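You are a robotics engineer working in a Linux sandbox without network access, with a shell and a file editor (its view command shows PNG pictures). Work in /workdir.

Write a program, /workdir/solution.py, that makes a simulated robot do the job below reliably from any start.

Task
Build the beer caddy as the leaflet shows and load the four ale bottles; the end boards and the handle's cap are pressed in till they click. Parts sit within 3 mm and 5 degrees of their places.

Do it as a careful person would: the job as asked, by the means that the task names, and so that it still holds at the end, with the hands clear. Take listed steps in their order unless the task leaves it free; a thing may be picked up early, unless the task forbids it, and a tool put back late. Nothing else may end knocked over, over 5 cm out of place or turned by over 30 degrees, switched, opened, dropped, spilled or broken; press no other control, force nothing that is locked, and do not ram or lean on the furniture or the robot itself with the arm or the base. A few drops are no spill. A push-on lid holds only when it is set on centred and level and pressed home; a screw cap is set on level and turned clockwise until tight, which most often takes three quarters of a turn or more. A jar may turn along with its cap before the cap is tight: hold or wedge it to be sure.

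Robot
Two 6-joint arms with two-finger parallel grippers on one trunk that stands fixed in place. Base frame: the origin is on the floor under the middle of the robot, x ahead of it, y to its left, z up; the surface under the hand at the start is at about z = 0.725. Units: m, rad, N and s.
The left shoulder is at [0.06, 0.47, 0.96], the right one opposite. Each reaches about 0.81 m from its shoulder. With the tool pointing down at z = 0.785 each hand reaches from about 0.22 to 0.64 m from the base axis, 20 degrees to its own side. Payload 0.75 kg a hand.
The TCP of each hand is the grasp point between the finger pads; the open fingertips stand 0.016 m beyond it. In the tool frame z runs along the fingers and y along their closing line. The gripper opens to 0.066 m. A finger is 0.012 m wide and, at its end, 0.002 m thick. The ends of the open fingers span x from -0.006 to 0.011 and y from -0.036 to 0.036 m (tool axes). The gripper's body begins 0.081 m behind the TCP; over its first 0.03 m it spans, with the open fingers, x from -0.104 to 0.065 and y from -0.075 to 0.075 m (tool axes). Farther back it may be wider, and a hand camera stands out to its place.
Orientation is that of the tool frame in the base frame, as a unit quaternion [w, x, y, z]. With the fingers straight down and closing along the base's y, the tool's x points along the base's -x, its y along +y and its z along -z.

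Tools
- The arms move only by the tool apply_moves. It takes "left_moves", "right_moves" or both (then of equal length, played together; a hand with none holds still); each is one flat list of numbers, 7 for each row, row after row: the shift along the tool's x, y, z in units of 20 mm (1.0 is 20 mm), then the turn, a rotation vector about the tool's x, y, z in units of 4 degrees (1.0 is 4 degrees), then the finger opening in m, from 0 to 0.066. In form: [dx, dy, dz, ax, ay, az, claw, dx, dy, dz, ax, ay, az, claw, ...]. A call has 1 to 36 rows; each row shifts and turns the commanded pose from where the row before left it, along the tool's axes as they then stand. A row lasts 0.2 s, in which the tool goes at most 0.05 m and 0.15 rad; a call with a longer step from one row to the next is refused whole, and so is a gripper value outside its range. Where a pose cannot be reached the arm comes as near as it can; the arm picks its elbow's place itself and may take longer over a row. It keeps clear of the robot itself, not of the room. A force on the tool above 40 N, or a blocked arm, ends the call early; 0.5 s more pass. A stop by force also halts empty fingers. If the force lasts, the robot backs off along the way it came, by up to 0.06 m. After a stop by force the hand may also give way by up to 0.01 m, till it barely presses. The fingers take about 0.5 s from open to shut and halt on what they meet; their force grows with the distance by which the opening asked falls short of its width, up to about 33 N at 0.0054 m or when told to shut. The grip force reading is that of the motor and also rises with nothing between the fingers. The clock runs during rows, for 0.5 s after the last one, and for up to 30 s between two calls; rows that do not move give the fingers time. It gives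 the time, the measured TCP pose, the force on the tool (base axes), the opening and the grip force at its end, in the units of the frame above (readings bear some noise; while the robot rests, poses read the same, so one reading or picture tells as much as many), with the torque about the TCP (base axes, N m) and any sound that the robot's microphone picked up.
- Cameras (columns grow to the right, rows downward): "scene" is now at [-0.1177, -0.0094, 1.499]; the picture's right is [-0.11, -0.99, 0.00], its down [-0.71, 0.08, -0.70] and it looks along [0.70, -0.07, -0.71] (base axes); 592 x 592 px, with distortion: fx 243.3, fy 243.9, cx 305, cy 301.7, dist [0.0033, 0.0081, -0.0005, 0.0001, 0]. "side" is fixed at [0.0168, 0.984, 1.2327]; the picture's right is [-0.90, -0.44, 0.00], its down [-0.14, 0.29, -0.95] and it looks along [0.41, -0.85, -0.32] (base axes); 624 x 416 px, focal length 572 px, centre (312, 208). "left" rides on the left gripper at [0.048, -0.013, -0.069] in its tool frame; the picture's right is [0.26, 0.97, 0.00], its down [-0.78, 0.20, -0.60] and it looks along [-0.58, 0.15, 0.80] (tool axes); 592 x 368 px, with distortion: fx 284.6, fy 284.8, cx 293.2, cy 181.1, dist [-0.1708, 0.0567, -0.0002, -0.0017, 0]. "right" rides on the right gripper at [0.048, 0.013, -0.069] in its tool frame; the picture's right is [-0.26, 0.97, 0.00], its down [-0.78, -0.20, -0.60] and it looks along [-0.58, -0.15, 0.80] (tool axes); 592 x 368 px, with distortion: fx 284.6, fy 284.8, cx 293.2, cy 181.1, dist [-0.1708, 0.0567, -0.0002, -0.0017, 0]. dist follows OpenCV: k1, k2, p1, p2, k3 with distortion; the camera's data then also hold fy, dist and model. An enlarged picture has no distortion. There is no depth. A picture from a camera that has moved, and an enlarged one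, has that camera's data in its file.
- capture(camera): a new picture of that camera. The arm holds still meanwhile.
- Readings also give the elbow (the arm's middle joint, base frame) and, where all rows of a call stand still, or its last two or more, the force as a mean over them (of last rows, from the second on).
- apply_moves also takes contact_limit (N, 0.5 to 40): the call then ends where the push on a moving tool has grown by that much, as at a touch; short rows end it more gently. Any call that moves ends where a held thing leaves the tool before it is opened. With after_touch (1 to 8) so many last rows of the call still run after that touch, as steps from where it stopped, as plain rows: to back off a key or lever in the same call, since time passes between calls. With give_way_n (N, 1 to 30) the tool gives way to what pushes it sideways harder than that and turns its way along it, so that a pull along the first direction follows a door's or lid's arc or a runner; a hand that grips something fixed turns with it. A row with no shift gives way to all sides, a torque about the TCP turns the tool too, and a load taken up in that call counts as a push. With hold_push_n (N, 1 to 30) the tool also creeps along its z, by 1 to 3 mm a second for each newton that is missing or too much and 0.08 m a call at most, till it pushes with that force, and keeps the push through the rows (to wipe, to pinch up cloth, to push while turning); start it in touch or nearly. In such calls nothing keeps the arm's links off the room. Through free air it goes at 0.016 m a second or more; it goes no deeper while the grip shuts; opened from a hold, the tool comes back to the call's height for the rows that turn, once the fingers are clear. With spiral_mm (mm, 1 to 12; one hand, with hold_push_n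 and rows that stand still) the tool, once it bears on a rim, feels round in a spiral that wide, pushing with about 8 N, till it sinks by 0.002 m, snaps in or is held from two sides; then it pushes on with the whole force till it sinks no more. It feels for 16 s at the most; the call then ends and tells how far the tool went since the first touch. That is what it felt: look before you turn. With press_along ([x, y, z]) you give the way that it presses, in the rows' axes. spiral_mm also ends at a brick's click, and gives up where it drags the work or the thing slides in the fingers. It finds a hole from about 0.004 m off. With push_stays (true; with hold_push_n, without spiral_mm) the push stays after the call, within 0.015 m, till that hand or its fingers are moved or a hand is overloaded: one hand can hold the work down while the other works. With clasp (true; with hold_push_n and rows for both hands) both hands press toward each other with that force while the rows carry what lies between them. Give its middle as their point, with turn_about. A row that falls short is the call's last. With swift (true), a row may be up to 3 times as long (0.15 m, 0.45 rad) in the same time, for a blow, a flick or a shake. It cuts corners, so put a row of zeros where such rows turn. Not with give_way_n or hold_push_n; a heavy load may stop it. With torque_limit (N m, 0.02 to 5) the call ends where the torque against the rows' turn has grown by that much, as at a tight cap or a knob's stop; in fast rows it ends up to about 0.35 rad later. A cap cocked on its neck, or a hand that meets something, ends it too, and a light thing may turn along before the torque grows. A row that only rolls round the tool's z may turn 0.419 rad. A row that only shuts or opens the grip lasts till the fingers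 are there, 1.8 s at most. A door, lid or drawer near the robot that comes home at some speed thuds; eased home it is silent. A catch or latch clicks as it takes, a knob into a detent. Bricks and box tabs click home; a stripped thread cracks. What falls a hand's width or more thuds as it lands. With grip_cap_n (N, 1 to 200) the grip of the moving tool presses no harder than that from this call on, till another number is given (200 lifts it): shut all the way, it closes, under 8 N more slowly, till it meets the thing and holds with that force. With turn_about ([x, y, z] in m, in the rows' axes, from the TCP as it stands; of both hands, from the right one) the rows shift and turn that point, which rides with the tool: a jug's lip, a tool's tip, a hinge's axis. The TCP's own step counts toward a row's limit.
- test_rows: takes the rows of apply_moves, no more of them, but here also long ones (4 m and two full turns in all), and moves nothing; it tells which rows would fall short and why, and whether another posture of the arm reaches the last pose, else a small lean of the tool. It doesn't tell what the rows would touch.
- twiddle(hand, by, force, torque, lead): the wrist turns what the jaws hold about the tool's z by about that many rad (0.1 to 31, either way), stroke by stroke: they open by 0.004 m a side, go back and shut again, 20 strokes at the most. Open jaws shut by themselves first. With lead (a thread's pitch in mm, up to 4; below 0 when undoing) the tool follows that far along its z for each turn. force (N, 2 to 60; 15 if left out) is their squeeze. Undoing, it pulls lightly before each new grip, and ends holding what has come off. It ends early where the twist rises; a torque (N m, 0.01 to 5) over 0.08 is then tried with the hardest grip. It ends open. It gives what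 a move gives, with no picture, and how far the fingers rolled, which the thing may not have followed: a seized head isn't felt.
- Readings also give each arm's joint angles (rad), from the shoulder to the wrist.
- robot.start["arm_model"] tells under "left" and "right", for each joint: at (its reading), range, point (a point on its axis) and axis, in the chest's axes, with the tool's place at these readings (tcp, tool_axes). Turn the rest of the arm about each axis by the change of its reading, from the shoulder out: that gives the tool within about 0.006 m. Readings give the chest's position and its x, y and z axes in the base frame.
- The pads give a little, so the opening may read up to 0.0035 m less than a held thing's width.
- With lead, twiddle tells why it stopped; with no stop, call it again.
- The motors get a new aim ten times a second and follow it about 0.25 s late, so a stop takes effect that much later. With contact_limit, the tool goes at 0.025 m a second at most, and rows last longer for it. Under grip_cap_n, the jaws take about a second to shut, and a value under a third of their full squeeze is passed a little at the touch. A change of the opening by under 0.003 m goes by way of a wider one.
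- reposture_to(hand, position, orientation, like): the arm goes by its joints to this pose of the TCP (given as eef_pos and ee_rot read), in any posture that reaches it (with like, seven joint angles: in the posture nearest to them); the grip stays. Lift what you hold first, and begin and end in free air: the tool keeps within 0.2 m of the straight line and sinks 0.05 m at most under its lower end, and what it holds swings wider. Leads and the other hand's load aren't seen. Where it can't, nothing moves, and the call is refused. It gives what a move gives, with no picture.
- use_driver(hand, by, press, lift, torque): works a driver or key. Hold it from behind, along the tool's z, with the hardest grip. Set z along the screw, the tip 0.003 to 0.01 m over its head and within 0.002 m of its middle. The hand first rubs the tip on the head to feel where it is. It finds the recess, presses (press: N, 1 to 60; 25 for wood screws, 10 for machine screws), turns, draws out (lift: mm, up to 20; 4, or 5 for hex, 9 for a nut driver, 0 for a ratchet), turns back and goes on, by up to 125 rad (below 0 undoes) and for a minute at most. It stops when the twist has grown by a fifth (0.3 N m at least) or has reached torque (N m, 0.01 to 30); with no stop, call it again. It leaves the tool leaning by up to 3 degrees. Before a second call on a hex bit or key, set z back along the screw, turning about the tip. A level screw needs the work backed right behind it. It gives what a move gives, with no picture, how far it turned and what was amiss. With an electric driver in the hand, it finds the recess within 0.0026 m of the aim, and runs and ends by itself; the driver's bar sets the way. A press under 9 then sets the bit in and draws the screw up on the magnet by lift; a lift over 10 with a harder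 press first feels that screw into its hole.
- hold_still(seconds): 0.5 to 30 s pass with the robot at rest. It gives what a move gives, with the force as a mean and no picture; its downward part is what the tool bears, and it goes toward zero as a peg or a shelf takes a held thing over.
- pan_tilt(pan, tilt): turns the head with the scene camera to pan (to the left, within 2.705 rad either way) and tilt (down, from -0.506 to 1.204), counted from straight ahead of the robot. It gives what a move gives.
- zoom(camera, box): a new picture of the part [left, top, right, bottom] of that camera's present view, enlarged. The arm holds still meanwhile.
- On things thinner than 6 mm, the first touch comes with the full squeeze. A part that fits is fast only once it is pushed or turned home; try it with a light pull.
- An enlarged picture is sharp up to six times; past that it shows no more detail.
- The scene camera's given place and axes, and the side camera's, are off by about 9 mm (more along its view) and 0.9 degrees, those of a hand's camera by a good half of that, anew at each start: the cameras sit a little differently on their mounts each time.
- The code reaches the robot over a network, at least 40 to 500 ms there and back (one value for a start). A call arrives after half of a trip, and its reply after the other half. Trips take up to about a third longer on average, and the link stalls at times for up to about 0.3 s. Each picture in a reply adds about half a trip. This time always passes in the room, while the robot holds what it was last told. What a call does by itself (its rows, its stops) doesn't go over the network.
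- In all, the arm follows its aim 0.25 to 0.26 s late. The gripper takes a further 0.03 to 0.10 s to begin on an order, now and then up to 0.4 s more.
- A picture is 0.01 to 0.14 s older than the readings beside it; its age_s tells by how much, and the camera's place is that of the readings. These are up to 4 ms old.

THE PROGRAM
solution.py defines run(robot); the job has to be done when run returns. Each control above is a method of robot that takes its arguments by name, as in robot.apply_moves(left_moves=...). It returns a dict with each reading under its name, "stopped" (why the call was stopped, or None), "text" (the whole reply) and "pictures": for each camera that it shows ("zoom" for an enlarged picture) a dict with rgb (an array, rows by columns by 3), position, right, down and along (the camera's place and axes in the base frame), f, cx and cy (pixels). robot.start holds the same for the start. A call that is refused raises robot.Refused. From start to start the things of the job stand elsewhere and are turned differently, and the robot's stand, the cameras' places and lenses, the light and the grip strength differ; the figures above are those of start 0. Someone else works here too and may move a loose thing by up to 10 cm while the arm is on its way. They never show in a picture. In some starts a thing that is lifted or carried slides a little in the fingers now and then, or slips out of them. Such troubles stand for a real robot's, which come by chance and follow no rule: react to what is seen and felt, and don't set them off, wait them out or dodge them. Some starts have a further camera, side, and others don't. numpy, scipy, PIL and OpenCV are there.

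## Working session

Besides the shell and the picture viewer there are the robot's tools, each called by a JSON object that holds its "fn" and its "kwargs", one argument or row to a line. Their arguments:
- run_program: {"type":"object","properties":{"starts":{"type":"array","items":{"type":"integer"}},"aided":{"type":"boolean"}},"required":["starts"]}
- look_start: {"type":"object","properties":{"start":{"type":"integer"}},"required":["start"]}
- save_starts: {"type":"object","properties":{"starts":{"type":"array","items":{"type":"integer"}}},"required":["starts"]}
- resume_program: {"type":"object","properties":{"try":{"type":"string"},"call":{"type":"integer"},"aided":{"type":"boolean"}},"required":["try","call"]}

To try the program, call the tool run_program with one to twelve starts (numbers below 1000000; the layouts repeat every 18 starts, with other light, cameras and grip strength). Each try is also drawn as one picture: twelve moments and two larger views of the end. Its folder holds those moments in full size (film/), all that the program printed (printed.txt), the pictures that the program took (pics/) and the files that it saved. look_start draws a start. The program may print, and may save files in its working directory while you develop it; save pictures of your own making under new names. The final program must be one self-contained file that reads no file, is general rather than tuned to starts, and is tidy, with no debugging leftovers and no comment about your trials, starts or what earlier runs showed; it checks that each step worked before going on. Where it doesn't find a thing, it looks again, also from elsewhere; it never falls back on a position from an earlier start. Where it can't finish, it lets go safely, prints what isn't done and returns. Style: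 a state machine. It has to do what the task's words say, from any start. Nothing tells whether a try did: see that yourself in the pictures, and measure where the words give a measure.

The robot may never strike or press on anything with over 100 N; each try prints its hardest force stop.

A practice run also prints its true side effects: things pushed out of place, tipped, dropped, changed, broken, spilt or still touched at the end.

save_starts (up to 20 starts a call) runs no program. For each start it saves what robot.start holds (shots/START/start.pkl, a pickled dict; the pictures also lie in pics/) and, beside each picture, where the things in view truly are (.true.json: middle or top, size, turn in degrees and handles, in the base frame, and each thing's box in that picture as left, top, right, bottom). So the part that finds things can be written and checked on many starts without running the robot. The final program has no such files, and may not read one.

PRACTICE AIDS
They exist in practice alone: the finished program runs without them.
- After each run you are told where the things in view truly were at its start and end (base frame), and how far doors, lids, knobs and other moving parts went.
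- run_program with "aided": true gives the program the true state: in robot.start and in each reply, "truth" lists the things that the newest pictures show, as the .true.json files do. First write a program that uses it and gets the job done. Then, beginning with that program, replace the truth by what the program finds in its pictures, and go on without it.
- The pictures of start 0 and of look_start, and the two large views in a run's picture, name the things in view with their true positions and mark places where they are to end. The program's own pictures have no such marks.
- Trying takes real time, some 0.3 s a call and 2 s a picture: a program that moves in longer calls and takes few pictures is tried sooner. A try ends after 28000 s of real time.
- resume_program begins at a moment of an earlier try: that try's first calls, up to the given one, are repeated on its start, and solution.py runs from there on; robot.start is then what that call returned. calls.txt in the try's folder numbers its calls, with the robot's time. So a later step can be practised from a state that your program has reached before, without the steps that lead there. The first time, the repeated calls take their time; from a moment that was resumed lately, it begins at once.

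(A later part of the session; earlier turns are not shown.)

```bash
cd /workdir; cat src/j_skill.py
```

```text
# ---------------------------------------------------------------- moving one part

HANDLE_SEAT = pose(rot(np.pi / 2 * X), (0, 0.0905, 0.195))
CAP_ON_HANDLE = shift(0.181 * Z)


class Transfer:
    """Takes one part to its berth; this plain kind sets it down on the bench.

    A depth is the part's distance from its seat along OUT. PROBES are the points that lead the way in.
    """

    OUT, ENTRY, PROBES = Z, None, [ZERO]
    TOLERANCE, PLAY, CLICKS = 3 * MM, 1, False

    def __init__(self, scene, title, part, host, seat):
        self.scene, self.title, self.part, self.host, self.seat = scene, title, part, host, seat
        self.berth = Berth(host, seat @ SYMMETRIES[part.name], list(np.array(self.entry()) * MM))
        self.grips, self.cost, self.holds, self.cameras = GRIPS[part.name], np.inf, [], []
        self.lead, self.out = np.mean(self.PROBES, 0), np.array(self.OUT)
        self.origin, self.clicks = part.world(), scene.clicks

    def entry(self):
        return self.ENTRY or [LIFTS[self.part.name] / MM * Z, ZERO]

    def way_back(self):
        back = Transfer(self.scene, None, self.part, None, self.origin)
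        back.origin = self.origin
        return back

    @property
    def arm(self):
        return self.scene.holder(self.part)

    def plan(self, ignore=()):
        agreed = [hold.at for hold in self.holds[1:]]
        plan = Planner(self.scene, self.part, self.berth, self.grips, self.lift(), ignore, agreed).best()
        if plan:
            self.cost, self.holds, self.seat = plan.cost, plan.holds, plan.seat
        return bool(plan)

    def is_between_fingers(self, arm):
        return -6 * MM < arm.width - self.grips.width < 6 * MM

    def close_on(self, hold):
        """Goes to the part, makes sure that it is still there and shuts the fingers on it."""
        scene, part, arm = self.scene, self.part, hold.arm
        part.relabel(hold.at)
        expected, ready = part.middle(), hold.grip @ shift(-self.grips.back * Z)
        arm.claw = self.grips.opening
        arm.travel(part.world() @ ready)
        scene.unsettle(part, 1, 0.5)
        if not any(scene.look(camera, part).all() for camera in (arm.camera, *scene.fixed)):
            raise Setback(f"the {part.name} is no longer seen where it was")
        if norm(part.middle() - expected) > 0.015:
            raise Setback(f"the {part.name} has moved")
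        arm.settle(part.world() @ ready)
        arm.glide(part.world() @ hold.grip)
        if arm.miss(part.world() @ hold.grip) > 2.5 * MM:
            arm.glide(part.world() @ hold.grip)
        arm.grip(0)
        if not self.is_between_fingers(arm):
            raise Setback(f"the fingers shut to {arm.width / MM:.0f} mm, not on the {part.name}")

    def seize(self, arm):
        self.part.attach(arm.tool)
        self.part.loosen(spread_of((1.5, 2, 1.5), 2.5), inv(self.part.T))
        arm.held = self.part

    def let_go(self, arm):
        arm.held, arm.thrust = None, np.zeros(6)
        arm.grip(self.grips.opening)

    def grasp(self):
        arm = self.holds[0].arm
        self.scene.other(arm).retire()
        self.close_on(self.holds[0])
        self.origin = self.part.world()
        self.seize(arm)
        arm.glide(shift(self.lift()) @ arm.pose_at(arm.aim), pace=0.006)
        self.check_hold()
        self.scene.look(arm.camera, self.part)

    def check_hold(self):
        if not self.is_between_fingers(self.arm):
            raise Setback(f"the {self.part.name} has left the fingers")

    def hand_over(self):
        scene, giver, hold = self.scene, self.arm, self.holds[1]
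        hold.arm.retire()
        giver.travel(giver.bringing(hold.at))
        self.check_hold()
        scene.unsettle(self.part, 2, 2)
        scene.look(giver.camera, self.part)
        if not scene.view(hold.arm, self.part).all():
            raise Setback(f"the {self.part.name} isn't seen in the {giver.side} hand")
        self.close_on(hold)
        self.seize(hold.arm)
        self.let_go(giver)
        giver.back_off(self.grips.back)
        giver.retire()
        self.check_hold()
        scene.look(hold.arm.camera, self.part)

    def carry(self):
        scene, arm = self.scene, self.arm
        scene.other(arm).retire()
        arm.travel(arm.bringing(self.berth.gate(self.seat)))
        self.check_hold()
        self.enlist(arm)
        scene.unsettle(self.part, 2, 2)

    def enlist(self, *arms):
        """Picks the cameras that watch the fitting."""
        parts, focus = [part for part in (self.host, self.part) if part], apply(self.part.world(), self.lead)
        self.cameras = [arm.camera for arm in arms] + self.scene.witnesses(parts, focus)

    def post_lookout(self):
        """Sends the free hand to where its camera sees the part against the caddy."""
        scene, arm, free = self.scene, self.arm, self.scene.other(self.arm)
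        arm.bound_for = [arm.posture(arm.bringing(self.berth.world(self.seat, by))) for by in self.berth.entry]
        try:
            free.claw = OPEN
            focus = apply(self.part.world(), self.lead)
            free.travel(scene.vantage(free, (self.host, self.part), focus, distances=(0.2, 0.45), heights=(10, 70)))
            self.enlist(free, arm)
        finally:
            arm.bound_for = []

    def watch(self):
        """Measures the held part against the caddy."""
        self.check_hold()
        self.scene.unsettle(self.part, 0.8, 0.8)
        self.scene.unsettle(self.host, 0.5, 0.2)
        seen = np.any([self.scene.look(camera, self.host, self.part) for camera in self.cameras], 0)
        if not seen.all() and self.scene.other(self.arm).camera in self.cameras:
            raise Setback(f"the {self.part.name if seen[0] else 'caddy'} isn't seen where it was")

    def offsets(self):
        """Where the probes are from their seats, in the host's axes."""
        return apply(self.part.seen_from(self.host), self.PROBES) - apply(self.seat, self.PROBES)

    def depth(self):
        return (self.offsets() @ self.out).max()

    def goal(self, depth, aside=ZERO, lean=ZERO):
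        """The tool's pose that holds the part at this depth, set aside and leaning about its lead."""
        leaning = turn(lean, apply(self.seat, self.lead)) @ self.seat
        return self.arm.bringing(self.berth.world(leaning, depth * self.out + aside))

    def hover(self, depth, within, aside=ZERO, lean=ZERO):
        """Lines the part up in free air."""
        for _ in range(4):
            self.arm.settle(self.goal(depth, aside, lean))
            self.watch()
            if np.abs((self.offsets() - depth * self.out - aside) / within).max() < MM:
                break

    def bear(self, depth, force, aside=ZERO, lean=ZERO, drag=ZERO, dwell=2):
        """Rows that take the part to a depth and press it on with force, and sideways with drag."""
        axes, lead = self.berth.axes()[:3, :3], apply(self.part.T, self.lead)
        return self.arm.stroke(self.goal(depth, aside, lean), (ZERO, -force * axes @ self.out), (lead, axes @ drag),
                               pace=0.003 if force else 0.005, dwell=dwell)

    def play(self, *strokes):
        self.scene.play({self.arm: sum(strokes, [])})

    def approach(self, *depths, aside=ZERO, lean=ZERO):
        """Takes the part through these depths, where nothing is in its way."""
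        self.play(*(self.bear(depth, 0, aside, lean) for depth in depths))
        self.arm.allow_for_lag()
        self.watch()

    def hook(self, gate, forces, start, end, lean):
        """Sets the part on the rim at depth gate, draws it from start to end so that it drops in, and rights it."""
        (touch, press), way = forces, unit(end - start)
        self.play(self.bear(gate, touch, start, lean), self.bear(gate - MM, touch, end, lean, 0.35 * touch * way))
        self.play(self.bear(gate - MM, (touch + press) / 2, drag=0.25 * touch * way), self.bear(gate - 3 * MM, press))

    def wiggle(self, depth, force, ways, reach):
        """Rows that rub the part to and fro on what stops it."""
        return sum([self.bear(depth, force, sign * reach * way, drag=0.3 * force * sign * way, dwell=0)
                    for way in ways for sign in (1, -1)], []) + self.bear(depth, force)

    def is_past(self, gate):
        self.watch()
        return self.depth() < gate - 2 * MM

    def rub_in(self, gate, force, ways, attempts):
        """Rubs the part about till it is past a narrow place at depth gate; tells whether it is."""
        for attempt in range(attempts):
            if self.is_past(gate):
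                return True
            spin = rot(0.6 * attempt * self.out * (len(ways) > 2))
            self.play(self.wiggle(min(self.depth(), gate + 2 * MM) - 2 * MM, force, np.array(ways) @ spin,
                                  (1 + 0.5 * attempt) * MM))
        return self.is_past(gate)

    def pass_gate(self, gate, force, ways):
        self.play(self.bear(gate - 5 * MM, 0), self.bear(gate - 3 * MM, force / 2))
        if not self.rub_in(gate, force, ways, 6):
            raise Setback(f"the {self.part.name} doesn't go in")

    def has_clicked(self):
        return self.CLICKS and self.scene.clicks > self.clicks

    def press_home(self):
        """Presses harder and harder till there is a click."""
        for force in (5, 8, 11, 15, 20):
            if not self.has_clicked():
                self.play(self.bear(0, force, dwell=3))
        self.play(self.bear(0, WEIGHTS[self.part.name]))
        if not self.has_clicked():
            raise Setback(f"the {self.part.name} didn't click")

    def fit(self):
        for camera in self.cameras:
            self.scene.look(camera, self.part)
        self.arm.settle(self.goal(LIFTS[self.part.name] - 0.016))
        self.play(self.bear(0, WEIGHTS[self.part.name] + 0.5))

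    def release(self):
        arm = self.arm
        self.part.attach(self.host)
        self.part.loosen(spread_of(1.5, 1.5))
        self.let_go(arm)
        if self.host is None:
            self.part.pin(None, self.seat, spread_of((50, 50, 0.2), (0.05, 0.05, 30)))
        arm.back_off(self.grips.back)
        return arm

    def way_out(self):
        """The shift that takes the part back along its way in; None if it isn't on that way."""
        offset = apply(inv(self.berth.axes()), self.part.middle()) - apply(self.seat, self.part.shape.middle())
        depth, last = offset @ self.out, np.max(np.array(self.berth.entry) @ self.out)
        if depth < last - 0.005 and norm(offset - depth * self.out) < 0.025:
            return self.berth.axes()[:3, :3] @ self.out * (last - depth)
        return None

    def lift(self):
        return LIFTS[self.part.name] * Z if self.way_out() is None else self.way_out()

    def withdraw(self):
        if self.way_out() is not None:
            with contextlib.suppress(Setback):
                self.arm.glide(shift(self.way_out()) @ self.arm.tool.world())

    def stand_clear(self):
        """After a setback, opens and draws back each hand that has shut on nothing."""
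        for arm in self.scene.arms:
            if arm.held and not self.is_between_fingers(arm):
                self.part.attach(None)
                self.part.loosen(spread_of(10, 5), shift(self.part.shape.middle()))
                arm.held = None
            if not arm.held and arm.claw <= POKES.opening:
                if not arm.claw:
                    self.let_go(arm)
                arm.claw = self.grips.opening
                arm.back_off(0.04)

    def is_seated(self):
        """A part that is all the way in is held in line by its seat, so only its depth is judged finely."""
        self.part.relabel(self.berth.world(self.seat))
        tilt = twist_of(inv(self.seat) @ self.part.seen_from(self.host))[3:] * self.part.measurable[3:]
        return (self.depth() < self.TOLERANCE and np.abs(self.offsets()).max() < 12 * MM and norm(tilt) < 8 * DEG
                and self.has_clicked() == self.CLICKS)

    def check(self, arm):
        """Tells from a fresh view whether the part sits in its place."""
        parts, tried = [part for part in (self.host, self.part) if part], []
        for _ in range(3):
            if self.scene.view(arm, *parts, unlike=tried).all() and self.is_seated():
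                if self.host:
                    self.part.reset(self.host, self.seat, spread_of(self.PLAY, 0.3))
                return True
            tried.append(arm.q)
        return False


class BoardFitting(Transfer):
    """The slot is barely wider than the board: one edge goes in first and is slid up to the wall."""

    ENTRY, PROBES = [40 * Z, ZERO], [0.04 * X, -0.04 * X]
    PLAY, CLICKS, RIM = 0.3, True, 13 * MM

    def fit(self):
        self.post_lookout()
        self.watch()
        way = Y if self.arm is self.scene.left else -Y
        lean = 6 * DEG * np.cross(Z, way)
        for start, end in ((-2, 0.7), (-2.5, 1.5), (-3, 0), (-2, 2)):
            self.hover(self.RIM + 6 * MM, (1.2, 1.2, 3), start * MM * way, lean)
            self.hook(self.RIM, (2, 4), start * MM * way, end * MM * way, lean)
            if self.rub_in(self.RIM - 0.5 * MM, 3, [X, Y], 2):
                return self.press_home()
            self.arm.glide(self.goal(self.RIM + 10 * MM))
        raise Setback("the board doesn't go into its slot")


class SlatFitting(Transfer):
    """The slat has to enter the boards' notches, and then its own notches have to take the boards."""

    ENTRY, PROBES = [65 * Z, ZERO], [0.082 * Y, -0.082 * Y]
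    TOLERANCE, PLAY = 2 * MM, 0.6

    def fit(self):
        self.post_lookout()
        self.watch()
        self.hover(0.045, (1.2, 1.5, 3))
        self.pass_gate(0.0387, 2.5, [Y, X])
        self.pass_gate(0.0183, 2.5, [X, Y])
        self.pass_gate(0.0035, 3.5, [X, Y])


class Prop:
    """The left hand's shut fingertips behind the handle's head."""

    def __init__(self, scene, handle):
        self.scene, self.arm, self.handle, self.base = scene, scene.left, handle, handle.parent
        berth = Berth(self.base, HANDLE_SEAT @ SYMMETRIES["handle"], [0.04 * Y, ZERO])
        costs = Planner(scene, handle, berth, POKES).strain(self.arm, berth, POKES.poses) + POKES.costs
        if np.isinf(costs.min()):
            raise Setback("the left hand can't get behind the handle")
        seat, poke = np.unravel_index(costs.argmin(), costs.shape)
        self.touch = berth.seats[seat] @ POKES.poses[poke]
        self.arm.claw = POKES.opening
        self.arm.travel(self.pose(self.proud() + 0.03))
        self.arm.settle(self.pose(self.proud() + 0.012))

    def proud(self):
        return self.handle.T[1, 3] - HANDLE_SEAT[1, 3]

    def pose(self, proud):
        return self.base.world() @ shift(proud * Y) @ self.touch

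    def bear(self, force):
        """Rows that hold the head at the board against this force."""
        return self.arm.stroke(self.pose(-MM), (ZERO, -force * self.base.world()[:3, 1]), pace=0.003)

    def push_home(self):
        self.scene.play({self.arm: self.bear(1)})
        self.handle.loosen(spread_of((1, 1, 10), 0.5))
        self.handle.relabel(self.base.world() @ HANDLE_SEAT)
        self.handle.pin(self.base, HANDLE_SEAT, spread_of((1, 1, 2), (0.3, 0.3, 90)))
        self.arm.back_off(POKES.back)


class HandleFitting(Transfer):
    """The rod is threaded through both holes; the last stretch is pushed with the fingertips."""

    OUT, ENTRY, PROBES = Y, [218 * Y, 100 * Y, 8.5 * Y], [0.18 * Z]
    NEAR_HOLE, FAR_HOLE = 178.1 * MM, 14.1 * MM

    def goal(self, depth, aside=ZERO, lean=ZERO):
        """The rod is set aside by swinging it, since at the far hole it already lies in the near one."""
        return super().goal(depth, aside, lean + np.cross(aside, Y) / 0.158)

    def fit(self):
        self.post_lookout()
        self.watch()
        self.thread(self.NEAR_HOLE, 7 * DEG)
        for depth in (0.13, 0.08):
            self.play(self.bear(depth, 0))
            if not self.is_past(depth + 0.015):
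                raise Setback("the handle binds in the first hole")
        self.thread(self.FAR_HOLE, 0)

    def thread(self, gate, tilt):
        """Puts the thin tip into a hole and then hooks in the rod's shoulder, which meets the board at depth gate."""
        trim = ZERO
        for way in (-Z, -Z, X, -Z, -X, Z) * 2:
            lean, start = tilt * np.cross(Y, way), (-1.2 if tilt else -2) * MM * way
            if tilt and self.depth() > gate + 11 * MM:
                self.play(self.bear(gate + 26 * MM, 0, lean=lean))
                self.hover(gate + 24 * MM, (2, 4, 2), lean=lean)
            elif self.depth() > gate + 11 * MM:
                self.play(self.bear(gate + 20 * MM, 0, trim))
                self.watch()
            else:
                self.play(self.bear(gate + 9 * MM, 0, trim, lean))
            self.play(self.bear(gate + 4 * MM, 0, trim, lean))
            inside = self.is_past(gate + 13 * MM)
            trim = np.clip(trim - 0.5 * self.offsets()[0] * (X + Z), -4 * MM, 4 * MM)
            if inside:
                self.hook(gate, (0.6, 1), trim + start, trim - start, lean)
                if self.is_past(gate):
                    return
                if self.depth() < gate - 0.8 * MM:
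                    self.play(self.bear(gate - 5 * MM, 1))
                    if self.is_past(gate):
                        return
        raise Setback("the handle doesn't go through the hole")

    def release(self):
        arm = super().release()
        self.scene.look(arm.camera, self.host, self.part)
        Prop(self.scene, self.part).push_home()
        return arm


class CapFitting(Transfer):
    """The right hand presses the cap on while the left one backs the handle's head."""

    OUT, ENTRY = -Y, [-40 * Y, ZERO]
    TOLERANCE, CLICKS, TIP = 6 * MM, True, 13 * MM
    prop, push = None, 0

    def bear(self, depth, force, *more, **options):
        self.push = force
        return super().bear(depth, force, *more, **options)

    def play(self, *strokes):
        self.scene.play({self.arm: sum(strokes, []), self.prop.arm: self.prop.bear(self.push)})

    def fit(self):
        for way in (-Z, X, Z, -X):
            lean = -10 * DEG * np.cross(self.out, way)
            self.post_lookout()
            self.watch()
            self.hover(self.TIP + 9 * MM, (1.2, 3, 1.2), -2 * MM * way, lean)
            self.prop = Prop(self.scene, self.scene.named("handle")[0])
            self.enlist(self.arm)
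            self.hook(self.TIP, (1, 2), -2 * MM * way, MM * way, lean)
            if self.rub_in(self.TIP - MM, 2, round_about(Y), 1):
                return self.press_home()
            self.play(self.bear(self.TIP + 10 * MM, 0))
            self.prop.push_home()
        raise Setback("the cap doesn't go onto the handle")

    def release(self):
        arm = super().release()
        self.part.reset(self.prop.handle, CAP_ON_HANDLE, spread_of(0.5, 1))
        self.prop.push_home()
        return arm


def round_about(axis):
    return np.array([rot(k * np.pi / 3 * axis) @ X for k in range(3)])


class BottleFitting(Transfer):
    """The bottle comes in over the slat and goes down between it and the handle.

    It swings freely between the fingers, so its foot is hooked into the pocket along their closing line.
    """

    TOLERANCE, RIM = 5 * MM, 14 * MM

    def entry(self):
        return [(40 * np.sign(self.seat[0, 3]), 0, 114), 107 * Z, 50 * Z, ZERO]

    def fit(self):
        outward = np.sign(self.seat[0, 3]) * X
        self.post_lookout()
        self.watch()
        self.hover(0.112, (4, 4, 6), 14 * MM * outward)
        self.approach(0.104)
        self.pass_gate(0.093, 1, [X])
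        way = unit(self.arm.tool.seen_from(self.host)[:3, 1] * (X + Y))
        way = -way if way @ outward > 0 else way
        lean = 3 * DEG * np.cross(Z, way)
        for start, end in ((-3, 2), (-5, 3), (-3, 4)):
            self.approach(self.RIM + 20 * MM, self.RIM + 7 * MM, aside=start * MM * way, lean=lean)
            self.hook(self.RIM, (1.5, 2.5), start * MM * way, end * MM * way, lean)
            if self.rub_in(self.RIM - 2 * MM, 1.5, round_about(Z), 3):
                return self.play(self.bear(0, WEIGHTS["bottle"]))
        raise Setback("the bottle doesn't go into its pocket")
```

```bash
cd /workdir; cat src/k_job.py; cat dev/live.py; cat dev/drop.py
```

```text
# ---------------------------------------------------------------- the job

LEAFLET = [
    ("the right end board", "board", BoardFitting, shift((0, -0.082, 0.009))),
    ("the left end board", "board", BoardFitting, shift((0, 0.082, 0.009))),
    ("the back slat", "slat", SlatFitting, shift((0.0787, 0, 0.063))),
    ("the front slat", "slat", SlatFitting, shift((-0.0787, 0, 0.063))),
    ("the handle", "handle", HandleFitting, HANDLE_SEAT),
    ("the handle's cap", "cap", CapFitting, HANDLE_SEAT @ CAP_ON_HANDLE),
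    ("the back left bottle", "bottle", BottleFitting, shift((0.041, 0.035, 0.008))),
    ("the back right bottle", "bottle", BottleFitting, shift((0.041, -0.035, 0.008))),
    ("the front left bottle", "bottle", BottleFitting, shift((-0.041, 0.035, 0.008))),
    ("the front right bottle", "bottle", BottleFitting, shift((-0.041, -0.035, 0.008))),
]

RACK_PLACES = [("slat", shift((-0.04, 0, 0.008))), ("slat", shift((0.005, 0, 0.008))),
               ("board", pose(rot(np.pi / 2 * Z), (0.052, 0, 0.008))), ("board", pose(rot(np.pi / 2 * Z), (0.102, 0, 0.008))),
               ("handle", pose(rot(np.pi / 2 * X), (-0.095, 0.085, 0.026)))]

State = enum.Enum("State", "FIND_BASE CALIBRATE FIND_PARTS CHOOSE LOCATE PLAN GRASP HAND_OVER CARRY FIT RELEASE CHECK "
                           "INSPECT RECOVER GIVE_UP DONE")


class Job:
    """The state machine. Each state is a method of the same name that returns the next state."""

    MOST_SETBACKS = 8

    def __init__(self, robot):
        self.scene, self.state = Scene(robot), State.FIND_BASE
        self.base, self.rack, self.brink, *_ = self.scene.lost = [
            self.scene.add(name) for name in ("base", "rack", "brink", *["bottle"] * 4, "cap")]
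        for name, place in RACK_PLACES:
            self.scene.add(name, self.rack, place)
        self.station = self.transfer = self.checker = None
        self.finished, self.out_of_sight, self.setbacks = {}, [], 0

    def step(self):
        try:
            self.state = getattr(self, self.state.name.lower())()
        except (Setback, self.scene.robot.Refused) as trouble:
            print(f"{self.state.name}: {trouble}")
            self.setbacks += 1
            self.state = State.RECOVER if self.setbacks < self.MOST_SETBACKS else State.GIVE_UP

    def loose(self, *names):
        """The parts of these kinds that are still to be built in, the nearest first."""
        built_in = [transfer.part for transfer in self.finished.values()]
        return sorted((part for part in self.scene.parts if part.name in names and part not in built_in),
                      key=lambda part: part.middle()[0] - 0.3 * part.middle()[1])

    def find(self, part):
        """Makes sure of where a part is, and searches for it if it isn't where it was."""
        scene = self.scene
        if part not in scene.lost:
            if scene.confirm(part):
                return
            if part.parent:
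                self.find(part.parent)
                if scene.confirm(part):
                    return
        hints = [part.world()]
        if self.transfer and self.transfer.part is part:
            hints += [self.transfer.berth.world(self.transfer.seat), self.transfer.origin]
        way = np.linspace(*(apply(T, part.shape.middle()) for T in (hints[0], hints[-1])), 5)
        Search(scene, [part], way, hints).run([scene.free_arm(part.middle()).camera, *scene.fixed])

    def search(self, name):
        """Finds the parts of a kind that haven't been seen yet."""
        missing = [part for part in self.scene.named(name) if part in self.scene.lost]
        if missing:
            Search(self.scene, missing).run(self.scene.fixed)

    def roll_call(self):
        """Looks again for each loose part that has gone from the fixed cameras' sight."""
        scene, unseen = self.scene, self.loose("bottle", "cap")
        before = scene.belief.save()
        for camera in scene.fixed:
            if unseen:
                unseen = list(itertools.compress(unseen, ~scene.look(camera, *unseen)))
        scene.belief.restore(before)
        for part in unseen:
            if part not in self.out_of_sight:
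                self.find(part)
        self.out_of_sight = unseen

    def find_base(self):
        scene = self.scene
        for arm in scene.arms:
            picture = scene.snap(arm.camera, apply(arm.tool.world(), arm.fingers.shape.edges[:, :3]), 0.012)
            scene.belief.fit(picture, [arm.fingers], list, 0.5)
        Search(scene, [self.base]).run([] if self.setbacks else scene.fixed)
        return State.CALIBRATE

    def calibrate(self):
        """Each arm learns its errors from views of the base."""
        scene = self.scene
        for arm in scene.arms:
            scene.other(arm).retire()
            tried, good = [], 0
            while arm.slop and good < 4:
                good += scene.view(arm, self.base, distances=(0.28, 0.46), heights=(50, 88), unlike=tried[-3:]).all()
                tried.append(arm.q)
                if len(tried) > good + 3:
                    raise Setback("the base isn't seen where it was")
            arm.slop = 0
        return State.FIND_PARTS

    def find_parts(self):
        """Finds the rest of the kit and the bench's front edge, and picks the station where both hands can build."""
        scene = self.scene
        for camera in scene.fixed:
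            scene.look(camera, self.base)
        self.search("rack")
        if self.brink in scene.lost:
            Search(scene, [self.brink], self.base.middle() - 0.18 * X).run([scene.right.camera])
        front, rack_y = scene.room[:2, 3] = self.brink.world()[0, 3], self.rack.middle()[1]
        self.search("bottle")
        self.search("cap")
        self.station = shift((max(front + 0.098, 0.34), np.clip(0, rack_y - 0.25, rack_y - 0.218), BENCH_Z))
        return State.CHOOSE

    def choose(self):
        """Takes up the next thing to do: making room, moving the base within reach, or a step of the leaflet."""
        scene = self.scene
        if self.setbacks >= self.MOST_SETBACKS:
            return State.GIVE_UP
        if "the base" not in self.finished:
            for part in self.loose("bottle") + self.loose("cap"):
                if self.station_gap(part.name, part.middle()) < -0.005:
                    if not self.put_aside(part):
                        raise Setback(f"there is no place to put the {part.name} aside")
                    return State.LOCATE
            self.transfer = Transfer(scene, "the base", self.base, None, self.station)
            return State.LOCATE
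        self.base.relabel(self.station)
        for title, name, kind, seat in LEAFLET:
            if title not in self.finished:
                options = [kind(scene, title, part, self.base, seat) for part in self.loose(name)]
                self.transfer = next((option for option in options if option.plan() and len(option.holds) == 1), options[0])
                return State.LOCATE
        return State.INSPECT

    def station_gap(self, name, spots):
        """How far a part that stands at these spots keeps out of the room needed for building."""
        half = (0.15, 0.165) if name == "bottle" else (0.135, 0.15)
        return (np.abs(spots - self.station[:3, 3])[..., :2] - half).max(-1)

    def free_spots(self, part):
        """Spots on the bench, to the right of the station, where the part could wait; the best first."""
        room, radius = self.scene.room, part.shape.corners[:, 0].max()
        spots = apply(room, list(itertools.product(np.arange(0.015 + radius, 0.295, 0.01), np.arange(-0.56, -0.1, 0.01), [0])))
        gaps = np.min([np.abs(apply(inv(self.base.world()), spots)[:, :2]).max(1) - 0.1 - radius,
                       spots[:, 1] - room[1, 3] + 0.59 - radius,
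                       self.station_gap(part.name, spots) + 0.015,
                       *(np.linalg.norm((spots - other.middle())[:, :2], axis=1) - 0.03 - radius
                         for other in self.loose("bottle", "cap") if other is not part)], 0)
        ways = np.linalg.norm((spots - part.middle())[:, :2], axis=1)
        costs = ways - 6 * np.minimum(gaps, 0.05) + spots[:, 0] * (1 if part.name == "cap" else -1)
        costs[(gaps < 0.015) | (ways < 0.04) | (spots[:, 1] > self.station[1, 3] - 0.09)] = np.inf
        while np.isfinite(costs.min()):
            spot = spots[costs.argmin()]
            costs[np.linalg.norm(spots - spot, axis=1) < 0.035] = np.inf
            yield shift(spot)

    def put_aside(self, part, helps=lambda: True):
        """Takes up moving the part to a free spot where that helps; tells whether there is one."""
        was, options = part.T, []
        for rank, spot in for_at_most(40, zip(range(14), self.free_spots(part))):
            part.T = spot
            useful = helps()
            part.T = was
            transfer = Transfer(self.scene, None, part, None, spot)
            if useful and transfer.plan():
                options.append((transfer.cost + 0.7 * rank, transfer))
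                if transfer.cost < 4 or len(options) == 4:
                    break
        if options:
            self.transfer = min(options, key=lambda option: option[0])[1]
        return bool(options)

    def locate(self):
        self.roll_call()
        self.find(self.transfer.part)
        return State.PLAN

    def plan(self):
        transfer = self.transfer
        if transfer.plan():
            if not transfer.arm:
                return State.GRASP
            return State.CARRY if len(transfer.holds) == 1 else State.HAND_OVER
        if transfer.arm and transfer.title and self.setbacks >= 3:
            self.transfer = transfer.way_back()
            return State.PLAN
        bottles = [part for part in self.loose("bottle") if part is not transfer.part]
        if bottles and not transfer.arm and transfer.plan(ignore=bottles):
            orders = (order for count in range(len(bottles)) for order in itertools.permutations(bottles, count + 1))
            for first, *others in for_at_most(50, orders):
                if transfer.plan([first, *others]) and self.put_aside(first, lambda: transfer.plan(others)):
                    return State.LOCATE
        raise Setback(f"there is no way to move the {transfer.part.name}")

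    def grasp(self):
        self.transfer.grasp()
        return State.PLAN

    def hand_over(self):
        self.transfer.hand_over()
        return State.PLAN

    def carry(self):
        self.transfer.carry()
        return State.FIT

    def fit(self):
        self.transfer.fit()
        return State.RELEASE

    def release(self):
        self.checker = self.transfer.release()
        return State.CHECK

    def check(self):
        transfer = self.transfer
        if not transfer.check(self.checker):
            raise Setback(f"the {transfer.part.name} doesn't sit in its place")
        if transfer.title:
            self.finished[transfer.title], self.setbacks = transfer, 0
        return State.CHOOSE

    def inspect(self):
        """Takes a last look at the whole caddy and brings the hands clear."""
        self.transfer = None
        self.find(self.base)
        for arm in self.scene.arms:
            arm.retire()
        print("The caddy is built and loaded.")
        return State.DONE

    def recover(self):
        """Frees the hands, finds out where things are now and takes the step up again."""
        scene, transfer = self.scene, self.transfer
        if self.station is None:
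            return State.FIND_BASE
        if transfer is None:
            return State.CHOOSE
        transfer.stand_clear()
        if transfer.arm:
            if transfer.has_clicked():
                return State.RELEASE
            transfer.withdraw()
            scene.unsettle(transfer.part, 4, 5)
            scene.look(transfer.arm.camera, transfer.part)
            scene.view(scene.other(transfer.arm), transfer.part)
        else:
            self.find(transfer.part)
        if transfer.host:
            self.find(transfer.host)
        if not transfer.arm and transfer.is_seated():
            transfer.part.attach(transfer.host)
            self.checker = scene.free_arm(transfer.part.middle())
            return State.CHECK
        return State.PLAN if transfer.arm or transfer.host else State.CHOOSE

    def give_up(self):
        """Puts a part that is still held back where it came from, and tells what is left to do."""
        transfer = self.transfer
        if transfer and transfer.arm and self.setbacks < self.MOST_SETBACKS + 3:
            if transfer.has_clicked():
                return State.RELEASE
            transfer.withdraw()
            self.transfer = transfer.way_back()
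            return State.PLAN
        print("Not done:", ", ".join(title for title, *_ in LEAFLET if title not in self.finished))
        return State.DONE


def run(robot):
    job = Job(robot)
    while job.state is not State.DONE:
        job.step()
"""runs the job with logging, saving of states, and optional truth"""
from off import *
import glob
def log_methods():
    def wrap(cls,name,after):
        f=getattr(cls,name)
        def g(self,*a,**k):
            r=f(self,*a,**k); after(self,*a); return r
        setattr(cls,name,g)
    def w(T,*a):
        e=rotvec((T.part.seen_from(T.host)@inv(T.seat))[:3,:3])/DEG
        print('  watch',Rec.cur.n,'off',*(T.offsets()*1e3).round(1),'rot',e.round(1),'doubt',(T.part.doubt(T.host,shift(T.lead))*1e3).round(1)[:3],'caddy',(T.host.T[:2,3]*1e3).round(1),(rotvec(T.host.T[:3,:3])[2]/DEG).round(1))
    wrap(Transfer,'watch',w)
    wrap(Arm,'grip',lambda a,o:print('  grip',a.side,Rec.cur.n,o,'->',round(a.width*1e3,1)))
    wrap(Transfer,'hook',lambda T,*a:print('  hook',Rec.cur.n,a[2]*1e3,a[3]*1e3))
    wrap(Transfer,'wiggle',lambda T,*a:print('  wiggle',a[0]*1e3//.1/10,a[1],a[3]*1e3))
    def seated(T):
        m=shift(T.part.shape.middle()); print('  seated?',(twist_of(inv(T.seat@m)@T.part.seen_from(T.host)@m)/[MM,MM,MM,DEG,DEG,DEG]).round(1))
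    wrap(Transfer,'is_seated',seated)
    _t=Scene.track
    def track(S,pic,part,members):
        b=part.seen_from(pic.camera)@shift(part.shape.middle()); SH.clear(); r=_t(S,pic,part,members)
        d=twist_of(inv(b)@part.seen_from(pic.camera)@shift(part.shape.middle()))
        print('      see',Rec.cur.n,pic.camera.name,part.name,'ok' if r else 'NO',' '.join(SH),'moved %.1f mm %.1f deg'%(norm(d[:3])*1e3,norm(d[3:])/DEG)); return r
    Scene.track=track; _r=Fit.run
    def run(F):
        s=_r(F); SH.append('%.2f/%d/z%.0f'%(s or 0,len(F.outline),norm(F.moved))); return s
    Fit.run=run
SH=[]; VERBOSE[0]=False; log_methods()
def near_truth(J,part):
    c=[T for k,T in truth_objs(list(J.scene.robot.truth)+[dict(name='parts rack',centre=[9,9,9],yaw=0)]) if k==part.name]
    return c and min(c,key=lambda T:norm(T[:3,3]-part.world()[:3,3]))
_g=Search.guesses
def _guesses(Q,c,m):
    for T,s in _g(Q,c,m): Q.G.append((T[:2,3]*1e3).round().astype(int).tolist()+[int(s*100)]); yield T,s
_s=Search.spot
def _spot(Q,c,p):
    Q.G=[]; SH.clear(); shs=[]; _l=Scene.look
    def look(*a): shs.extend(SH); return _l(*a)
    Scene.look=look; r=_s(Q,c,p); Scene.look=_l
    print('   spot',Rec.cur.n,c.picture.camera.name,p.name,r and (p.T[:2,3]*1e3).round(),*[str(g).replace(' ','')+s[:4] for g,s in zip(Q.G[:3],shs or SH)]); return r
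Search.guesses=_guesses; Search.spot=_spot
def go(robot,cls=Job,resume=None,stop=None,prep=None,limit=3300,most=5):
    t0=time.time()
    if resume:
        Rec(robot,resume[1]); J=pickle.load(open(glob.glob('/workdir/runs/%s*/state_%d.pkl'%resume)[0],'rb'))
        for p in J.scene.parts: p.shape=SHAPES[p.name]
        if J.transfer: J.transfer.grips=GRIPS[J.transfer.part.name]
    else: J=cls(Rec(robot))
    if prep: prep(J)
    R=Rec.cur; out=R.out
    try:
        while J.state is not State.DONE:
            T=J.transfer; extra=''
            if J.state in (State.GRASP,State.HAND_OVER): extra=' > '.join('%s%s z%s'%(h.arm.side[0],(h.grip[:3,3]*1e3).round().astype(int),(h.at@h.grip)[:3,2].round(1))+str(h.posture().round(1)) for h in T.holds)
            print(J.state.name,'call',R.n,'t',round(R.t),'cpu',round(time.process_time()),T and (T.title or 'aside '+T.part.name),extra)
            pickle.dump(J,open('state_%d.pkl'%R.n,'wb'))
            if stop and stop(J) or os.path.exists('/workdir/STOP') or time.process_time()>500 or time.time()-t0>limit or J.setbacks>=most: break
            J.step()
    except Exception:
        import traceback; traceback.print_exc(file=sys.stdout); traceback.print_exc(limit=-1,file=out)
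    print('END',J.state.name,'call',R.n,'t',round(R.t),'cpu',round(time.process_time()),'finished',len(J.finished)); print(J.state.name,len(J.finished),file=out)
"""practice: drops parts on the way and takes pictures of where they land"""
from live import *
def drop(J,T,rng,late):
    arm=T.arm; goal=T.holds[1].at if len(T.holds)>1 else T.berth.gate(T.seat)
    P=Route(arm,(arm.aim,arm.posture(arm.bringing(goal))),J.scene.obstacles(arm),arm.hand(),arm.held).find()
    k=int(rng.integers(8,len(P)-2) if late else rng.integers(1,7)); P=P[:k+3]; rows=arm.rows(P); arm.aim=P[-1]
    for r in rows[k:]: r[6]=arm.width+.01
    J.scene.play({arm:rows}); print('   DROP',T.part.name,'row',k,'from',(T.origin[:3,3]*1e3).round(),'at',((arm.pose_at(P[k])@T.part.T)[:3,3]*1e3).round()); arm.grip(0)
def collect(robot):
    J=Job(Rec(robot)); S=J.scene; R=Rec.cur; rng=np.random.default_rng()
    while J.state is not State.CHOOSE: J.step()
    J.base.relabel(J.station)
    for name in ['cap','bottle','slat','handle','board']:
        try:
            for part in J.loose(name)[::-1 if name=='slat' else 1]:
                T=J.transfer=Transfer(S,None,part,None,shift((.38,.08 if part.parent else -.12,.99))@pose(part.world()[:3,:3]))
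                if T.plan(): break
            else: continue
            J.find(part); T.plan(); T.grasp(); T.plan(); arm=T.arm; drop(J,T,rng,name!='bottle' and rng.uniform()<.25); T.stand_clear(); S.lost.append(part)
            c=min([t for t in R.truth if name in t['name'].split()[-1:]],key=lambda t:norm((t['centre']-part.middle())[:2])); print('   LANDED',name,c['centre'],c['yaw'],c['tilt'],c['foot_top_z']); save(J)
            part.T=shift(c['centre'])@RESTS[name][0]; tried=[]
            for _ in range(3):
                arm.travel(S.vantage(arm,[part],np.array(c['centre']),distances=(.28,.45),heights=(50,88),unlike=tried)); tried.append(arm.q); S.snap(arm.camera,np.array([c['centre']]),.2); print('   PIC',R.n)
            S.lost.remove(part); part.T=shift((2,2,0))
        except Exception as e: print('   failed',name,repr(e))
```

```bash
cd /workdir; ls runs/041_start83 | grep -v state_ | head; grep -v "^      see" runs/041_start83/log.txt | sed -n '/the back slat/,$p' | head -30 | cut -c1-260; cat dev/harness.py dev/off.py dev/srch2.py dev/pics.py
```

```text
calls.txt
film
film.png
log.pkl
log.txt
ov
pics
printed.txt
solution.py
LOCATE call 183 t 381 cpu 19 the back slat 
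PLAN call 188 t 392 cpu 20 the back slat 
GRASP call 188 t 392 cpu 20 the back slat l[ 0  3 33] z[ 0.  -0.2 -1. ][0.4 0.5 2.  0.2 0.6 1.8]
  grip left 193 0 -> 7.0
PLAN call 195 t 411 cpu 20 the back slat 
CARRY call 195 t 411 cpu 20 the back slat 
FIT call 196 t 417 cpu 20 the back slat 
  watch 200 off [ 4.   1.8 72.4] [ 6.   1.9 77.2] rot [-1.6 -4.1  0.8] doubt [0.3 0.3 0.2] caddy [399.1  52.7] 0.3
  watch 205 off [ 0.9 -1.6 45.7] [ 1.  -1.6 46.5] rot [-0.3 -0.3  0. ] doubt [0.2 0.2 0.2] caddy [399.1  52.7] 0.2
  watch 209 off [ 0.   0.  43.7] [-0.   0.  43.5] rot [ 0.1  0.  -0. ] doubt [0.2 0.2 0.2] caddy [399.   52.7] 0.2
  watch 213 off [ 0.5  0.  32.5] [-1.9  0.1 33.4] rot [-0.3  0.  -0.8] doubt [0.7 0.6 0.4] caddy [398.8  52.9] 0.4
  watch 217 off [-0.3  0.2 15. ] [ 1.7  0.2 19.7] rot [-1.7 -0.2  0.7] doubt [0.2 0.3 0.2] caddy [398.7  53.1] 0.4
  wiggle 17.7 2.5 1.0
  watch 221 off [ 0.1  1.8 15.7] [-0.3  1.8 14.6] rot [ 0.4  0.  -0.1] doubt [0.7 0.6 0.5] caddy [398.6  54.3] 0.8
  watch 225 off [-0.7  0.6  2.5] [-0.1  0.6  2.8] rot [-0.1 -0.   0.2] doubt [0.7 1.  0.5] caddy [398.9  54. ] 0.7
  wiggle 0.7 3.5 1.0
  watch 229 off [-0.1  0.  -0.8] [-0.2  0.   0.3] rot [-0.4  0.3 -0. ] doubt [0.7 1.  0.5] caddy [398.6  54.4] 0.8
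RELEASE call 229 t 466 cpu 24 the back slat 
  grip left 230 0.026000000000000002 -> 25.9
CHECK call 231 t 472 cpu 24 the back slat 
  seated? [ 0.2  0.4  0.3 -0.   0.1  0.1]
CHOOSE call 233 t 476 cpu 24 the back slat 
LOCATE call 233 t 476 cpu 24 the front slat 
PLAN call 238 t 485 cpu 25 the front slat 
GRASP call 238 t 485 cpu 25 the front slat l[ 0 -3 34] z[ 0.  0. -1.][ 0.4  0.6  1.7 -0.1  0.8 -1. ]
  grip left 245 0 -> 7.0
PLAN call 247 t 513 cpu 25 the front slat 
CARRY call 247 t 513 cpu 25 the front slat 
   !! call 248 t 517.4 stopped in row 16 (left hand): the held thing left the tool; the commanded pose is now the measured one {'heard': 'thud', 'stopped in row 16 (left hand)': 'the held thing left the tool; the commanded pose is now the measured one'}
CARRY: stopped in row 16 (left hand): the held thing left the tool; the commanded pose is now the measured one
import os; os.environ['OMP_NUM_THREADS']=os.environ['OPENBLAS_NUM_THREADS']='1'
import sys,pickle,time,re; sys.path.insert(0,'/workdir/dev')
import caddy
from caddy import *
cv2.setNumThreads(1)
try:
    import threadpoolctl; threadpoolctl.threadpool_limits(1)
except Exception: pass
np.set_printoptions(suppress=True,linewidth=200,precision=2)
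KNOWN=('stopped','text','time_s','pictures','truth','chest position','chest axes','head pan, tilt','taken','stops so far')
class Rec:
    """logs every call"""
    cur=None
    def __init__(s,robot,n0=0): s.r=robot; s.start=robot.start; s.Refused=robot.Refused; s.n=n0; s.t=0; s.truth=robot.start.get('truth'); s.f=open('log.pkl','wb'); Rec.cur=s; s.out=sys.stdout; sys.stdout=open('log.txt','w',1)
    def __getattr__(s,n):
        if n.startswith('__'): raise AttributeError(n)
        def f(**k):
            r=getattr(s.r,n)(**k); s.n+=1; s.t=r.get('time_s',s.t)
            if r.get('truth'): s.truth=r['truth']
            pickle.dump((s.n,n,k,{a:b for a,b in r.items() if a!='pictures'}),s.f); s.f.flush()
            ex={a:b for a,b in r.items() if a not in KNOWN and 'of its own' not in a and not re.match('(left|right)(_(eef|ee_|ft_|wrist_t|gripper_w|grasp_f|joint a|elbow|mean f)| joints allow)',a)}
            if ex or r.get('stopped'): print('   !! call',s.n,'t',s.t,r.get('stopped'),ex)
            return r
        return f
    def __reduce__(s): return (_cur,())
def _cur(): return Rec.cur
_run=Fit.run; VERBOSE=[True]
def run_fit(self):
    before=self.poses(); d0=[p.doubt(self.picture.camera) for p in self.parts]
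    share=_run(self); pic=self.picture; n=Rec.cur.n if Rec.cur else getattr(pic,'tag',0)
    if not hasattr(pic,'im'): pic.im=cv2.resize(pic.rgb[...,::-1],None,fx=2,fy=2,interpolation=cv2.INTER_CUBIC)
    if share is not None:
        for p,m in zip(self.outline.pixels,self.met): cv2.circle(pic.im,tuple(np.clip(np.rint(((p+.5)*2-.5)*16),-1e5,1e5).astype(int)),14,(0,255,0) if m>.5 else (0,0,255),-1,cv2.LINE_AA,4)
    os.makedirs('ov',exist_ok=True); cv2.imwrite('ov/%03d.jpg'%n,pic.im)
    if VERBOSE[0]: print('   fit',n,'+'.join(p.name for p in self.parts),'n',len(self.outline),'share',share and round(share,2),'z',round(norm(self.moved),1),'moved',twist_of(inv(before[0])@self.poses()[0])*1e3,'doubt',d0[0]*1e3)
    return share
Fit.run=run_fit
def save(obj,name=None):
    pickle.dump(obj,open('state_%s.pkl'%(name or Rec.cur.n),'wb')); print('saved state at call',Rec.cur.n,'t',Rec.cur.t,'cpu',round(time.process_time()))
def truth_objs(things):
    import vis0; return vis0.truth_objs(things)
def load(p):
    o=[]
    with open(p,'rb') as f:
        while True:
            try: o.append(pickle.load(f))
            except EOFError: return o
"""dry run of the planning on a perfect fake robot"""
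from harness import *
import lay
def populate(S,things,o,spread=spread_of(1,.1)):
    S.parts=[]; S.lost=[]
    for k,T in truth_objs(things):
        if k=='handle': T=T@shift(-.004*Z)
        p=S.add(k,None,T,spread)
        if k=='rack':
            if T[0,0]<0: p.T=T@turn(np.pi*Z)
    S.room=shift((.31+o[0],S.named('rack')[0].T[1,3],BENCH_Z))
class Fake:
    Refused=KeyError
    def __init__(s,n): s.start=pickle.load(open(f'/workdir/shots/{n}/start.pkl','rb')); s.t=0
def play(S,rows):
    S.robot.t+=max(map(len,rows.values()))*.2+1
    for a in rows:
        a.read(a.root@a.linkage.tool(a.aim)); a.width=a.claw or (J.transfer.grips.width); a.fingers.shape=finger_shape(round(a.width,3))
def why(P,arm,berth,grips):
    hand=hand_balls(P.grips.opening)
    tools=[berth.world(berth.seats,o)[:,None]@grips for o in berth.entry]; tools+=[tools[-1]@shift(-b*Z) for b in (.02,.04)]
    q=arm.posture(np.reshape(tools,(len(tools),-1,4,4))); sl=arm.linkage.slack(q); ok=(sl.min(0)>.03)&(np.ptp(q,axis=0).max(1)<1.5)
    s='%s n=%d slack ok per step %s all %d best %.2f'%(arm.side,len(ok),(sl>.03).sum(1),ok.sum(),sl.min(0).max())
    if ok.any():
        g=np.array([arm.clearance(x[ok],P.obstacles,hand) for x in q]); s+=' gaps max %s joint %.1f n %d'%((g.max(1)*1e3).round(1),g.min(0).max()*1e3,(g.min(0)>0).sum())
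    return s
def explain(P):
    print('   no plan for',P.part.name,P.part.middle(),'->',P.berth.world(P.berth.seats[0])[:3,3],'held' if P.holder else '')
    for a in P.scene.arms:
        if not P.holder: print('    take',why(P,a,Berth(None,P.part.world()@SYMMETRIES[P.part.name],[P.lift]),P.grips.poses))
        print('    put ',why(P,a,P.berth,P.grips.poses))
_find=Route.find
def find(R):
    t=time.process_time(); r=_find(R); t=time.process_time()-t
    if r is None or t>1.5 or len(r)>130: print('    route',r and len(r),'%.1fs'%t,R.arm.side,*R.ends,*[R.arm.pose_at(q)[:3,3] for q in R.ends],R.tight.min(1)*1e3+3)
    return r
Route.find=find
if __name__=='__main__':
  Search.run=lambda *a:0; Transfer.has_clicked=lambda T:T.CLICKS and J.state is State.CHECK
  Scene.play=play; Scene.look=lambda S,c,*p:np.ones(len(p),bool); Scene.snap=lambda *a:None; Belief.fit=lambda *a:1
  def fit(T):
      if T.host: T.post_lookout()
      if T.part.name=='cap' and T.host: T.prop=Prop(T.scene,T.scene.named('handle')[0])
      for e in T.berth.entry[1:]: T.arm.glide(T.arm.bringing(T.berth.world(T.seat,e)))
  for c in [Transfer]+Transfer.__subclasses__(): c.fit=fit
  _best=Planner.best
  def best(P):
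      p=_best(P); P.scene.last=p
      if not p and os.environ.get('V'): explain(P)
      return p
  Planner.best=best
  for s in map(int,sys.argv[1:]):
    J=Job(Fake(s)); S=J.scene; populate(S,lay.things(s),lay.stand(s)); J.base,=S.named('base'); J.state=State.CALIBRATE; J.rack,=S.named('rack'); J.brink.T=S.room.copy(); print('== layout',s,lay.stand(s)); t0=time.process_time(); t1=t0
    for a in S.arms: a.retire()
    while J.state is not State.DONE:
        st=J.state; J.step(); T=J.transfer
        if J.state is State.GRASP:
            f=lambda h:'%s%s z%s'%(h.arm.side[0],(h.grip[:3,3]*1e3).round().astype(int),h.grip[:3,2].round(1))
            line='  %s %s cost %.1f'%(T.title or 'aside '+T.part.name+str(T.seat[:2,3]),' > '.join(map(f,T.holds)),S.last.cost)
        if st is State.CHECK: print(line,'cpu %.0f'%(time.process_time()-t1)); t1=time.process_time()
    print('  sim',round(S.robot.t),'cpu',round(time.process_time()-t0),len(J.finished))
"""offline: from the state at FIND_PARTS, search rack/brink/bottles in the recorded pictures"""
from live import *
import pics
for d in sorted(glob.glob('/workdir/runs/040*')):
    run=os.path.basename(d); s=int(run[-2:])%18; O=lay.stand(s); TR=truth_objs(lay.things(s))
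    n0=[int(l.split()[2]) for l in open(d+'/log.txt') if l.startswith('FIND_PARTS call')][0]
    Rec.cur=None; J=pickle.load(open(d+'/state_%d.pkl'%n0,'rb')); S=J.scene; S.room[0,3]=.185
    for p in S.parts: p.shape=SHAPES[p.name]
    class R: n=0
    Rec.cur=R
    T=[T for k,T in TR if k=='rack'][0]; T=T@turn(np.pi*Z) if T[0,0]<0 else T; J.rack.reset(None,T,spread_of(5,1)); S.lost.remove(J.rack)
    Scene.look=lambda S,c,*p:np.ones(len(p),bool); st=S.belief.save(); print(run,'true edge',round(310+O[0]*1e3),'base err',(J.base.T-[T for k,T in TR if k=='base'][0])[:2,3]*1e3)
    L=[l for l in load(d+'/log.pkl') if l[1]=='zoom' and l[0]>n0 and l[2]['camera'] in('left','right')][:4]
    for n,_,k,_ in L:
        data=pics.raw(run,n); arm=getattr(S,k['camera']); S.belief.restore(st); arm.read(lens_pose(data)@inv(arm.mount)); o=S.other(arm); o.read(o.home); S.snap=lambda c,*a:Picture(data,c); R.n=n
        Search(S,[J.brink],J.base.middle()-.18*X).scan(arm.camera)
from harness import *
import glob,json
def raw(run,n):
    d=glob.glob('/workdir/runs/%s*'%run)[0]
    L=[l[0] for l in load(d+'/log.pkl') if l[1]=='zoom']; F=sorted(glob.glob(d+'/pics/*zoom.png'),key=lambda f:int(f.split('/')[-1].split('_')[0])); f=F[len(F)-len(L)+L.index(n)]
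    data=json.load(open(f[:-3]+'json')); data['rgb']=cv2.imread(f)[...,::-1]; return data
```

```bash
cd /workdir; for s in 75 77 81 84; do echo == $s; grep -E "DROP|LANDED|PIC|saved" runs/043_start$s/log.txt | tr '\n' ' ' | sed 's/   DROP/\nDROP/g; s/  */ /g' | cut -c1-230; echo; done
```

```text
== 75

DROP bottle row 2 from [ 314. -149. 725.] at [ 319. -152. 768.] LANDED bottle [0.312, -0.161, 0.828] -142.0 0 [0.725, 0.931] saved state at call 76 t 188.4 cpu 13 PIC 78 PIC 80 PIC 82 
DROP slat row 6 from [413. 257. 734.] at [364. 135. 848.] LANDED slat [0.399, 0.154, 0.752] -89.0 90 [0.747, 0.758] saved state at call 97 t 247.1 cpu 14 PIC 99 PIC 101 PIC 103 
DROP handle row 2 from [358. 342. 751.] at [379. 322. 829.] LANDED handle [0.359, 0.244, 0.751] -1.0 90 [0.73, 0.772] saved state at call 116 t 289.5 cpu 15 PIC 118 PIC 120 PIC 122 
DROP board row 6 from [505. 256. 735.] at [459. 190. 889.] LANDED board [0.431, 0.182, 0.822] 0.0 37 [0.732, 0.912] saved state at call 139 t 356.7 cpu 15 PIC 141 PIC 143 PIC 145 

== 77

DROP cap row 4 from [ 343. -172. 726.] at [ 343. -193. 767.] LANDED cap [0.354, -0.195, 0.734] -33.0 0 [0.725, 0.744] saved state at call 83 t 213.4 cpu 15 PIC 85 PIC 87 PIC 89 
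DROP bottle row 4 from [312. -97. 725.] at [ 320. -101. 780.] LANDED bottle [0.317, -0.097, 0.828] -69.0 0 [0.725, 0.931] saved state at call 103 t 264.6 cpu 16 PIC 105 PIC 107 PIC 109 
DROP slat row 8 from [417. 239. 734.] at [394. 184. 919.] LANDED slat [0.385, 0.209, 0.76] -92.0 19 [0.733, 0.788] saved state at call 123 t 322.6 cpu 17 PIC 125 PIC 127 PIC 129 
DROP handle row 8 from [317. 325. 751.] at [375. 210. 930.] LANDED handle [0.34, 0.137, 0.741] -6.0 94 [0.712, 0.769] saved state at call 142 t 367.9 cpu 17 PIC 144 PIC 146 PIC 148 
DROP board row 1 from [464. 239. 733.] at [467. 228. 809.] LANDED board [0.465, 0.238, 0.837] 0.0 0 [0.733, 0.941] saved state at call 162 t 425.1 cpu 18 PIC 164 PIC 166 PIC 168 

== 81

DROP cap row 6 from [ 318. -171. 725.] at [ 319. -172. 845.] LANDED cap [0.289, -0.26, 0.74] -92.0 87 [0.718, 0.761] saved state at call 68 t 127.5 cpu 12 PIC 70 PIC 72 PIC 74 
DROP bottle row 1 from [ 397. -124. 725.] at [ 402. -122. 1020.] LANDED bottle [0.383, -0.216, 0.828] -173.0 0 [0.725, 0.931] saved state at call 90 t 186.9 cpu 13 PIC 92 PIC 94 PIC 96 
DROP slat row 2 from [398. 302. 734.] at [381. 301. 784.] LANDED slat [0.389, 0.301, 0.769] -92.0 0 [0.749, 0.789] saved state at call 112 t 242.4 cpu 14 PIC 114 PIC 116 PIC 118 
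DROP handle row 2 from [343. 387. 752.] at [358. 354. 825.] LANDED handle [0.343, 0.286, 0.751] 0.0 90 [0.73, 0.772] saved state at call 132 t 287.6 cpu 15 PIC 134 PIC 136 PIC 138 
DROP board row 12 from [490. 303. 733.] at [417. 155. 964.] LANDED board [0.425, 0.192, 0.843] 1.0 13 [0.72, 0.966] saved state at call 155 t 352.6 cpu 16 PIC 157 PIC 159 PIC 161 

== 84

DROP cap row 5 from [ 367. -327. 725.] at [ 365. -324. 812.] LANDED cap [0.349, -0.325, 0.734] -137.0 0 [0.725, 0.744] saved state at call 99 t 248.7 cpu 21 PIC 101 PIC 103 PIC 105 
DROP bottle row 6 from [ 323. -112. 725.] at [ 330. -111. 793.] LANDED bottle [0.315, -0.115, 0.828] 157.0 0 [0.725, 0.931] saved state at call 121 t 308.6 cpu 21 PIC 123 PIC 125 PIC 127 
DROP slat row 1 from [396. 192. 734.] at [393. 183. 801.] LANDED slat [0.382, 0.191, 0.753] -86.0 0 [0.733, 0.773] saved state at call 142 t 364.1 cpu 22 PIC 144 PIC 146 PIC 148 
DROP handle row 6 from [336. 273. 752.] at [389. 165. 894.] LANDED handle [0.36, 0.1, 0.742] 9.0 94 [0.716, 0.768] saved state at call 161 t 412.3 cpu 23 PIC 163 PIC 165 PIC 167 
DROP board row 2 from [488. 197. 733.] at [480. 180. 826.] LANDED board [0.498, 0.196, 0.864] 5.0 17 [0.763, 0.966] saved state at call 182 t 469.9 cpu 24 PIC 184 PIC 186 PIC 188 
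```

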